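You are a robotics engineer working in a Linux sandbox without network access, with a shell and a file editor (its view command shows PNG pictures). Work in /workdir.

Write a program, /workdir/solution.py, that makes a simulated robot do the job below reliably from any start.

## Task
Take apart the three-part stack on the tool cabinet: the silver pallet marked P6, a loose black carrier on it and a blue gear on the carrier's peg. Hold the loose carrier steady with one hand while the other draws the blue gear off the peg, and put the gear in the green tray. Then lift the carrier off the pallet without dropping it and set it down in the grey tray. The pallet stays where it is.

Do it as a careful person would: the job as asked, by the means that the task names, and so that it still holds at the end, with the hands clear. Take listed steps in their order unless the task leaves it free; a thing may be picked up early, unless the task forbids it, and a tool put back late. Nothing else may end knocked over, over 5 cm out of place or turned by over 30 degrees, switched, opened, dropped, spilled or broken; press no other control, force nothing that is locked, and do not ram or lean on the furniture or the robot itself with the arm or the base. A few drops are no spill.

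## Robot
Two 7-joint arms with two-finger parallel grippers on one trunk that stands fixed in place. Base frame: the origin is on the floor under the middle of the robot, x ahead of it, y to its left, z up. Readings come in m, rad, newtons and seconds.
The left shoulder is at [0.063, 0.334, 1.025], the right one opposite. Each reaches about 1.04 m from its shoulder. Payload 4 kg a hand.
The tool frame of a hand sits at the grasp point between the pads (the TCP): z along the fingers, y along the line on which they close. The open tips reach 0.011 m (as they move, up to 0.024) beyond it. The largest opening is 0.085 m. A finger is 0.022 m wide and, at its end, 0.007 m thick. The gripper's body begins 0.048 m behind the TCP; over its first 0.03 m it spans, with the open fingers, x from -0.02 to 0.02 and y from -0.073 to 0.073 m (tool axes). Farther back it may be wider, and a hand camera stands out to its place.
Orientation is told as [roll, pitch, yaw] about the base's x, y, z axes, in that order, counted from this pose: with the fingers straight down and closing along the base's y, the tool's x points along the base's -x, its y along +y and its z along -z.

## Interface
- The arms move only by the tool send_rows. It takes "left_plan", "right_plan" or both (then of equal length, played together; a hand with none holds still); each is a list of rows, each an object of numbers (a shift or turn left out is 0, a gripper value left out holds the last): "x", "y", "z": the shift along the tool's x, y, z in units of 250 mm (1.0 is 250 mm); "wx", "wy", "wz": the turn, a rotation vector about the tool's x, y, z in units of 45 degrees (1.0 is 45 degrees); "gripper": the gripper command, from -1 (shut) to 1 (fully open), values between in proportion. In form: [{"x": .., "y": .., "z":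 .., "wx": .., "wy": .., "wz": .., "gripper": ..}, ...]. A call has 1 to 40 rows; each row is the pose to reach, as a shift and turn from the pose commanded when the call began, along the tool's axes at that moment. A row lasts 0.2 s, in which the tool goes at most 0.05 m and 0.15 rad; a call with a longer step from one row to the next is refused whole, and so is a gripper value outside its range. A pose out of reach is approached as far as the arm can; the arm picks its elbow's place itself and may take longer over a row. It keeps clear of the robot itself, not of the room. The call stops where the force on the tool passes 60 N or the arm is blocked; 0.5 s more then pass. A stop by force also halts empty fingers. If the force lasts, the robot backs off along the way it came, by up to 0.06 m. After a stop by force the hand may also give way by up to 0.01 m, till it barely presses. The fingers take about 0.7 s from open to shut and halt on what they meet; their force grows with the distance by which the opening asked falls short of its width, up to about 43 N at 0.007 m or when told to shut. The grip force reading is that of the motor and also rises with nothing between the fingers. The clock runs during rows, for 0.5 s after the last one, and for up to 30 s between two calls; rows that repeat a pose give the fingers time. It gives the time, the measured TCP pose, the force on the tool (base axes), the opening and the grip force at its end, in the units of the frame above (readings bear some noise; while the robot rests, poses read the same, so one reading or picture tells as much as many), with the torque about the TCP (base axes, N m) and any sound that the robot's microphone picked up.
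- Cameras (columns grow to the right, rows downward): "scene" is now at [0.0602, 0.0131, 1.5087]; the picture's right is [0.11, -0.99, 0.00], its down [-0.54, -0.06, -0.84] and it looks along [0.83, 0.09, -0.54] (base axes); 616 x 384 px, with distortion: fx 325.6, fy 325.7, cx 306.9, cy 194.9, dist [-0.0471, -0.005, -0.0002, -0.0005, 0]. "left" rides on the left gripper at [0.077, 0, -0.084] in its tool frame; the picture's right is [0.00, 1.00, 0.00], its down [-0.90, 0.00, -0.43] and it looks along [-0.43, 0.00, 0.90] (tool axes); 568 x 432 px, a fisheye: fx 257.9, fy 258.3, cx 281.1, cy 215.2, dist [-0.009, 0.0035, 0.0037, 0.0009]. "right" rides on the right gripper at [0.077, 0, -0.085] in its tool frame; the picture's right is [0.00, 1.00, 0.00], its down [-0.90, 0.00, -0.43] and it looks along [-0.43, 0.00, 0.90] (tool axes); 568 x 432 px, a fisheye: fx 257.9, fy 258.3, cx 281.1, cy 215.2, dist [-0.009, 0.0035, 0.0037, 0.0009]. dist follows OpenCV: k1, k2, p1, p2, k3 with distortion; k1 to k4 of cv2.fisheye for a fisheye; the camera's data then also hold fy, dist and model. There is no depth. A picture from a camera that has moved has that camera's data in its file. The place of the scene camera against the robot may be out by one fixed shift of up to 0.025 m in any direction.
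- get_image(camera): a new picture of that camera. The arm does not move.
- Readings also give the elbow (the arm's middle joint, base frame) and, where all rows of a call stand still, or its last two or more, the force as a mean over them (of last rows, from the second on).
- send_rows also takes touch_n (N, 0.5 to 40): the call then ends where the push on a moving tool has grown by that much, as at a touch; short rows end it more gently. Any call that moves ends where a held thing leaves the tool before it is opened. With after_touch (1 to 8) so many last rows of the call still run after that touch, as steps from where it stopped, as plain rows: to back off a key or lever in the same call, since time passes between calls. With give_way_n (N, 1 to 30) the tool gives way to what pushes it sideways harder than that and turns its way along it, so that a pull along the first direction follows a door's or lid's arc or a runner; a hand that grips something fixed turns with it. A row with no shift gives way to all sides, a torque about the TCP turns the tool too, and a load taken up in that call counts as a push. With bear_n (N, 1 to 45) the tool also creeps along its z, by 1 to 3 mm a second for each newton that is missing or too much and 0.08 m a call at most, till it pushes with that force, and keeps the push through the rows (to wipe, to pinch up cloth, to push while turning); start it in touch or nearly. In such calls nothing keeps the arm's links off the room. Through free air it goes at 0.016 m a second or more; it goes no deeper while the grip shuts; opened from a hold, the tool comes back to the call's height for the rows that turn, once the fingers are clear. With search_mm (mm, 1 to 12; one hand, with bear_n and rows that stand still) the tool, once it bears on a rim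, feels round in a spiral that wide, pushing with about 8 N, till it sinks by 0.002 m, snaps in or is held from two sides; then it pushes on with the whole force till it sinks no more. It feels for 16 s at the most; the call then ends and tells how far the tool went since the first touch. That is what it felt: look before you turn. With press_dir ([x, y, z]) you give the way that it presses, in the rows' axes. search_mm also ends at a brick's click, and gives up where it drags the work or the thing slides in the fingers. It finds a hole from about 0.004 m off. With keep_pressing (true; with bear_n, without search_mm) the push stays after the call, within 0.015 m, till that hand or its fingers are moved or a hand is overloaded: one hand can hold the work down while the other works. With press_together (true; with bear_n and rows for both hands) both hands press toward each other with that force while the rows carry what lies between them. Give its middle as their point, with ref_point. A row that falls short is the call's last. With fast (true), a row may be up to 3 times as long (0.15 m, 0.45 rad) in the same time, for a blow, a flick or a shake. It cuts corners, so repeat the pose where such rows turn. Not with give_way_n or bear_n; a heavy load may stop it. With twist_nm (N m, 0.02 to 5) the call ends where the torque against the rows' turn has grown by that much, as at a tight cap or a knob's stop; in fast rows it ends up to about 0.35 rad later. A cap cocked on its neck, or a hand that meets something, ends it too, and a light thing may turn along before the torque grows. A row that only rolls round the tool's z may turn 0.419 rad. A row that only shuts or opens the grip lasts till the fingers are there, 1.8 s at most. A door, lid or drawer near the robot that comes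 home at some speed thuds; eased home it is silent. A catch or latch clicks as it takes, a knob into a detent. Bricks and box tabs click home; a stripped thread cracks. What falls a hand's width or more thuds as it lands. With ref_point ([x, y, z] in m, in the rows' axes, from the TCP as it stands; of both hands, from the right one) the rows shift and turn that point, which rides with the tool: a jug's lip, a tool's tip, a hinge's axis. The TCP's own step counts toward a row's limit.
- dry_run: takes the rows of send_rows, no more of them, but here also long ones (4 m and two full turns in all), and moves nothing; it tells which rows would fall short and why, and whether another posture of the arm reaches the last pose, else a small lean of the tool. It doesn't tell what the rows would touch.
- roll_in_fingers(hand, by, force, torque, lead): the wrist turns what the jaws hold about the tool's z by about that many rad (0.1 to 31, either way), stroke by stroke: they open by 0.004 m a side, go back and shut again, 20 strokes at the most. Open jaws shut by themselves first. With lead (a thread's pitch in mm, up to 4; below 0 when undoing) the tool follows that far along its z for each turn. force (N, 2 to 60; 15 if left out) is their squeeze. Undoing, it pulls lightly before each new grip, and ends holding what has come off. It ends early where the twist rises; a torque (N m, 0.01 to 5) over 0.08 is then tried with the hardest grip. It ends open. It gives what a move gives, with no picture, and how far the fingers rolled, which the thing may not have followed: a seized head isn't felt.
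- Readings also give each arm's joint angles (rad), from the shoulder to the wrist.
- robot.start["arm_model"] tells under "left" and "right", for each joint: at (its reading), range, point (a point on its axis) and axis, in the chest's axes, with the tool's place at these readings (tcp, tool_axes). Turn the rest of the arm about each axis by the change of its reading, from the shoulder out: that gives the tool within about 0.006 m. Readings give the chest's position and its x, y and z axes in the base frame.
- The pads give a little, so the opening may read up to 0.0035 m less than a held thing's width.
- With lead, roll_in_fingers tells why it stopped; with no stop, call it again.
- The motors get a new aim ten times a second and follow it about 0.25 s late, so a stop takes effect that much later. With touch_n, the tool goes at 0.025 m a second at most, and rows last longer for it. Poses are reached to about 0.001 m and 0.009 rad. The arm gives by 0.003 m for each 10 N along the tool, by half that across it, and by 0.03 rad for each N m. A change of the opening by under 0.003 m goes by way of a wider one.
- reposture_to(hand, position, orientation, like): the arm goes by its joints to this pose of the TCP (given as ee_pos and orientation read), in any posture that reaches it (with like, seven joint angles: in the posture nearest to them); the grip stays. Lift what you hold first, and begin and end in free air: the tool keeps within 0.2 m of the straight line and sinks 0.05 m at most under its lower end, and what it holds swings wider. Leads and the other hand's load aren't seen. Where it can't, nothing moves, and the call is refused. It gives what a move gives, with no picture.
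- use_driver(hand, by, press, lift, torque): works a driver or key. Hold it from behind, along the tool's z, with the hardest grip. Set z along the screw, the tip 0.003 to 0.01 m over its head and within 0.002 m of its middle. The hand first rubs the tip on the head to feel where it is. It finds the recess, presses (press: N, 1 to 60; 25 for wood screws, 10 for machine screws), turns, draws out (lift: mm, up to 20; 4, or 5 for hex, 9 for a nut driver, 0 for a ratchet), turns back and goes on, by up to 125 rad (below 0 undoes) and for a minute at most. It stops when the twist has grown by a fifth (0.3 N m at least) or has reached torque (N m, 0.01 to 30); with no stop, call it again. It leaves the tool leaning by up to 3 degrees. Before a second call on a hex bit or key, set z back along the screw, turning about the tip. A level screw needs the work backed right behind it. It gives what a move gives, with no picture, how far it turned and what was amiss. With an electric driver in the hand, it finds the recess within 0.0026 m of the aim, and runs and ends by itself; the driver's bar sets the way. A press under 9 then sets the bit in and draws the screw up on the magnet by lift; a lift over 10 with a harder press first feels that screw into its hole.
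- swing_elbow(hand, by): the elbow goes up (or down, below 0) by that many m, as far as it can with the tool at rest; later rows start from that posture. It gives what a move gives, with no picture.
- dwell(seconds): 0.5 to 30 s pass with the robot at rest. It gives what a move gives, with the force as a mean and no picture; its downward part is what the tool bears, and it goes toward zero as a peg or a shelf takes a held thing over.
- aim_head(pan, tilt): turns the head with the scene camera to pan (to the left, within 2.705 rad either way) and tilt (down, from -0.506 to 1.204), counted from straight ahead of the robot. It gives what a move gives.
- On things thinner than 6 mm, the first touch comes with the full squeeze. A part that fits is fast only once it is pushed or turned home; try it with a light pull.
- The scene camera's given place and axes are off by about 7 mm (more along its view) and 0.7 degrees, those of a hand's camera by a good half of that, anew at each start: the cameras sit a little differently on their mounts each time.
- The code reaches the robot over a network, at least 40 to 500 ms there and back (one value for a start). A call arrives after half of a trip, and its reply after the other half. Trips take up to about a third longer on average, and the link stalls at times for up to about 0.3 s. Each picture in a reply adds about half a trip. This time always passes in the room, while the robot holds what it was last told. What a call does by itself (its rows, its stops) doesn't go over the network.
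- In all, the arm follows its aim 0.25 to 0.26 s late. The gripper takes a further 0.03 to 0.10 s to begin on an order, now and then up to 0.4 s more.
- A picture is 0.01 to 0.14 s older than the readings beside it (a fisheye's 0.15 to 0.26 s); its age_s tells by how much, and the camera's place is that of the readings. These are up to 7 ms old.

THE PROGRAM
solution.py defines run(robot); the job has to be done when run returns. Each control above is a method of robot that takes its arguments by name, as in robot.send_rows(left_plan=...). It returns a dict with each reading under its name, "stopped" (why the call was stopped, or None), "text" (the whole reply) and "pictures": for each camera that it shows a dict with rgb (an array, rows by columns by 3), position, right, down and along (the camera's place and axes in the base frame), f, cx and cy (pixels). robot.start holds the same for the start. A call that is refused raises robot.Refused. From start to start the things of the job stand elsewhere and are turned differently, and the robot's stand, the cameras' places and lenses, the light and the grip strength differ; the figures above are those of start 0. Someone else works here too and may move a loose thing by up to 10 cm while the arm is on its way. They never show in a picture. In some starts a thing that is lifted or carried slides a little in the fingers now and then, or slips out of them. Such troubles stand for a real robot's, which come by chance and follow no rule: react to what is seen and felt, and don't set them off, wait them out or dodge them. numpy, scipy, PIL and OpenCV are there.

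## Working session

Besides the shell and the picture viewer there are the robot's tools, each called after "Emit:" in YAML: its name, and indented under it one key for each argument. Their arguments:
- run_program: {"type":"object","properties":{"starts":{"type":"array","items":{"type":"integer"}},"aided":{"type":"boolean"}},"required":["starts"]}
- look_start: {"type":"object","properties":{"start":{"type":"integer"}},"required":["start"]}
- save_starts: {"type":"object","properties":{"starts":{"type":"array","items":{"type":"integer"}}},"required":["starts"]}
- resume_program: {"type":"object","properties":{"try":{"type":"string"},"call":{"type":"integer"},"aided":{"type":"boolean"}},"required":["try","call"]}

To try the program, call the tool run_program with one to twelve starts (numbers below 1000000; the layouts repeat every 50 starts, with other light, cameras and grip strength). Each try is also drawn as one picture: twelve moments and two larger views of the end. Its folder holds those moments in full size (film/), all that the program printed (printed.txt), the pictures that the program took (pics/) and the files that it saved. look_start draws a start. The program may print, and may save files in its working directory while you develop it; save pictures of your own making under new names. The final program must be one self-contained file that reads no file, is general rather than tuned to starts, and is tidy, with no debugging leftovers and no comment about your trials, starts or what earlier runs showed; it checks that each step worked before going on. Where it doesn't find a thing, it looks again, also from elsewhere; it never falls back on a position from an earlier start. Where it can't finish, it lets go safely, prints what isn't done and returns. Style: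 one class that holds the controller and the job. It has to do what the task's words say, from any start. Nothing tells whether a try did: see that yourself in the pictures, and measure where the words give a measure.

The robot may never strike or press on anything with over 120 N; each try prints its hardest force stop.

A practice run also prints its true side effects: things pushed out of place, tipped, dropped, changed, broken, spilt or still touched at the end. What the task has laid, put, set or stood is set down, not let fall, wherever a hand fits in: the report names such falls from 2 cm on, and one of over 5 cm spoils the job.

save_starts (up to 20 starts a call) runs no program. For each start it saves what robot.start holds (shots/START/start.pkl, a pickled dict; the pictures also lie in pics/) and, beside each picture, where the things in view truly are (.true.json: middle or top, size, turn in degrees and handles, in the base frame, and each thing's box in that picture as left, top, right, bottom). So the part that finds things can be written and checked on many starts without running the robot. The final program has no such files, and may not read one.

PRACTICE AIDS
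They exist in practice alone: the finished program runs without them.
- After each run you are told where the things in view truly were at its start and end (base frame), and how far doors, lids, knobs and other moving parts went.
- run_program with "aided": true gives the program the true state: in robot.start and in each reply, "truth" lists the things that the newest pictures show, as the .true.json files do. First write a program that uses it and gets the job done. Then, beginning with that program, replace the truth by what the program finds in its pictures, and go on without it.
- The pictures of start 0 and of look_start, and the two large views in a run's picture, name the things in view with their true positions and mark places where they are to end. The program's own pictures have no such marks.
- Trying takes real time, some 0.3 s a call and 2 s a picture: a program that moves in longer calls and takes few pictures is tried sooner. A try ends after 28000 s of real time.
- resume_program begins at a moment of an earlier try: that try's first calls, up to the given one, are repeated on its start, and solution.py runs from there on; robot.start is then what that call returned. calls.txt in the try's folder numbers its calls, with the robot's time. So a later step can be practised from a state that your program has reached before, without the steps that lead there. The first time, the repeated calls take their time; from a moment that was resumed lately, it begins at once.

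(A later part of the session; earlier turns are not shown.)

View /tmp/m.png

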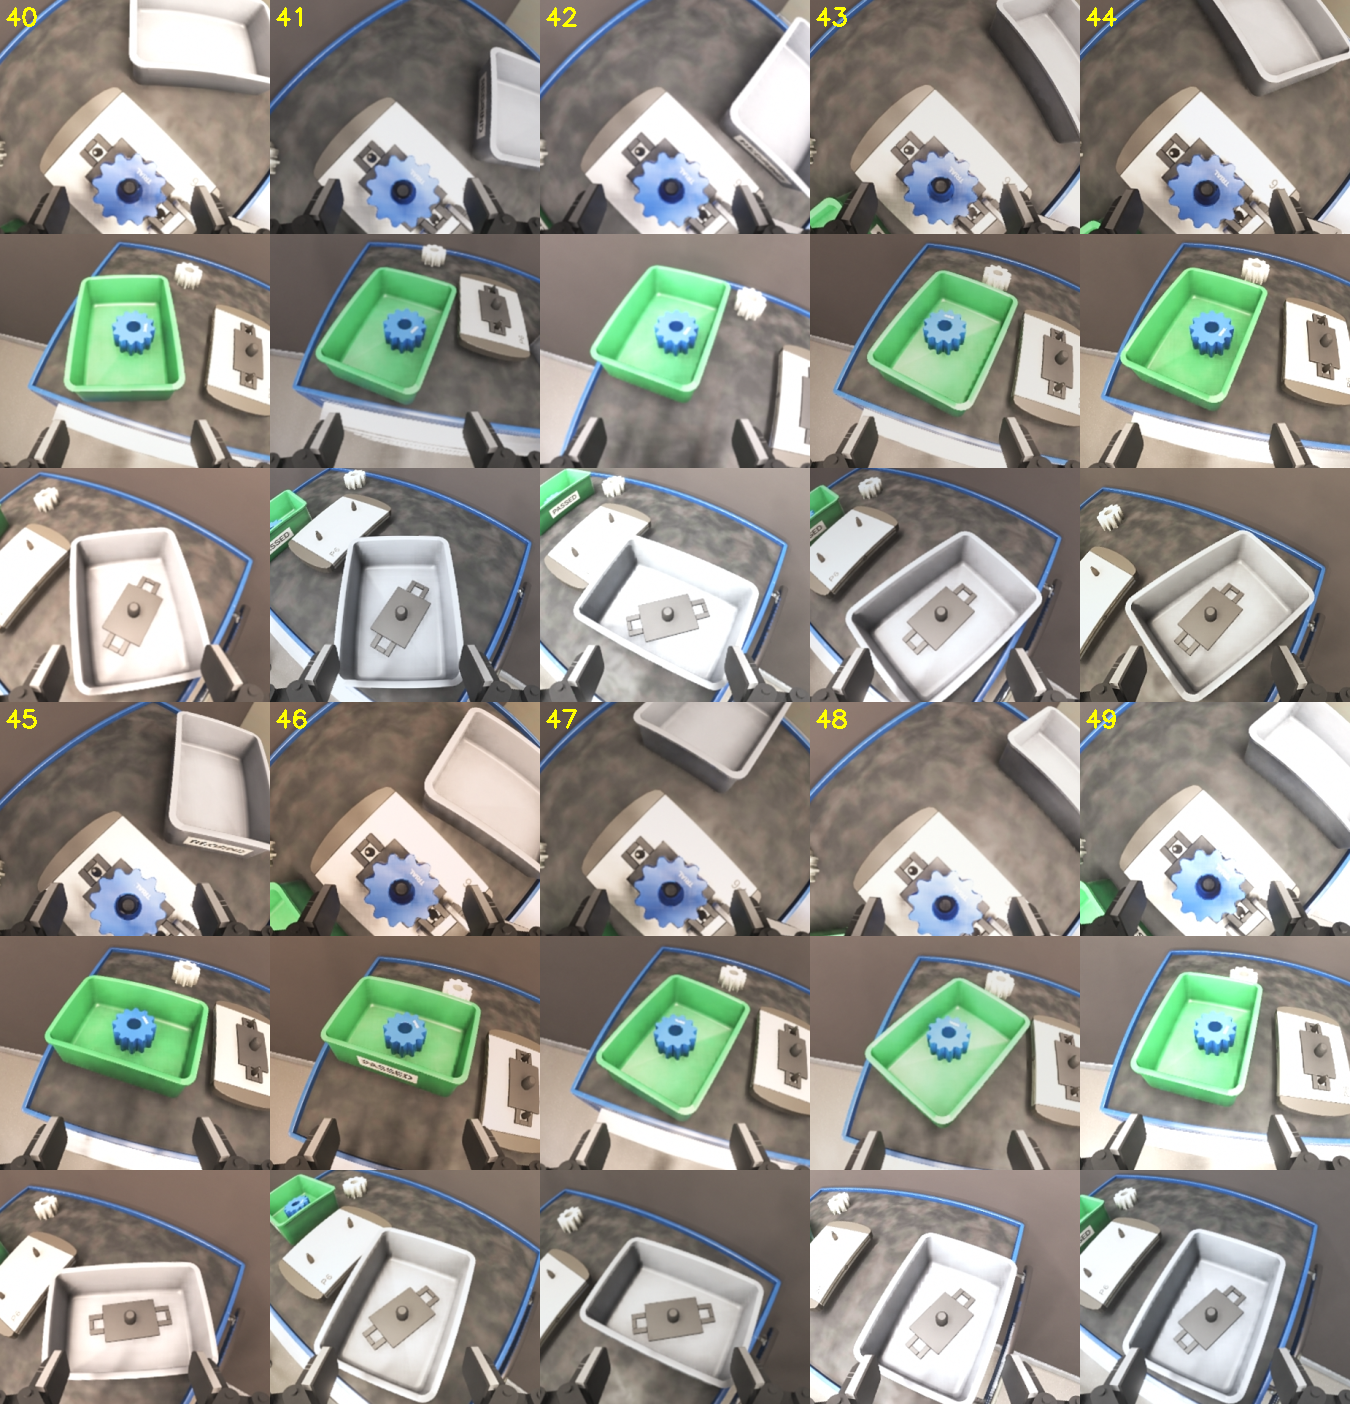

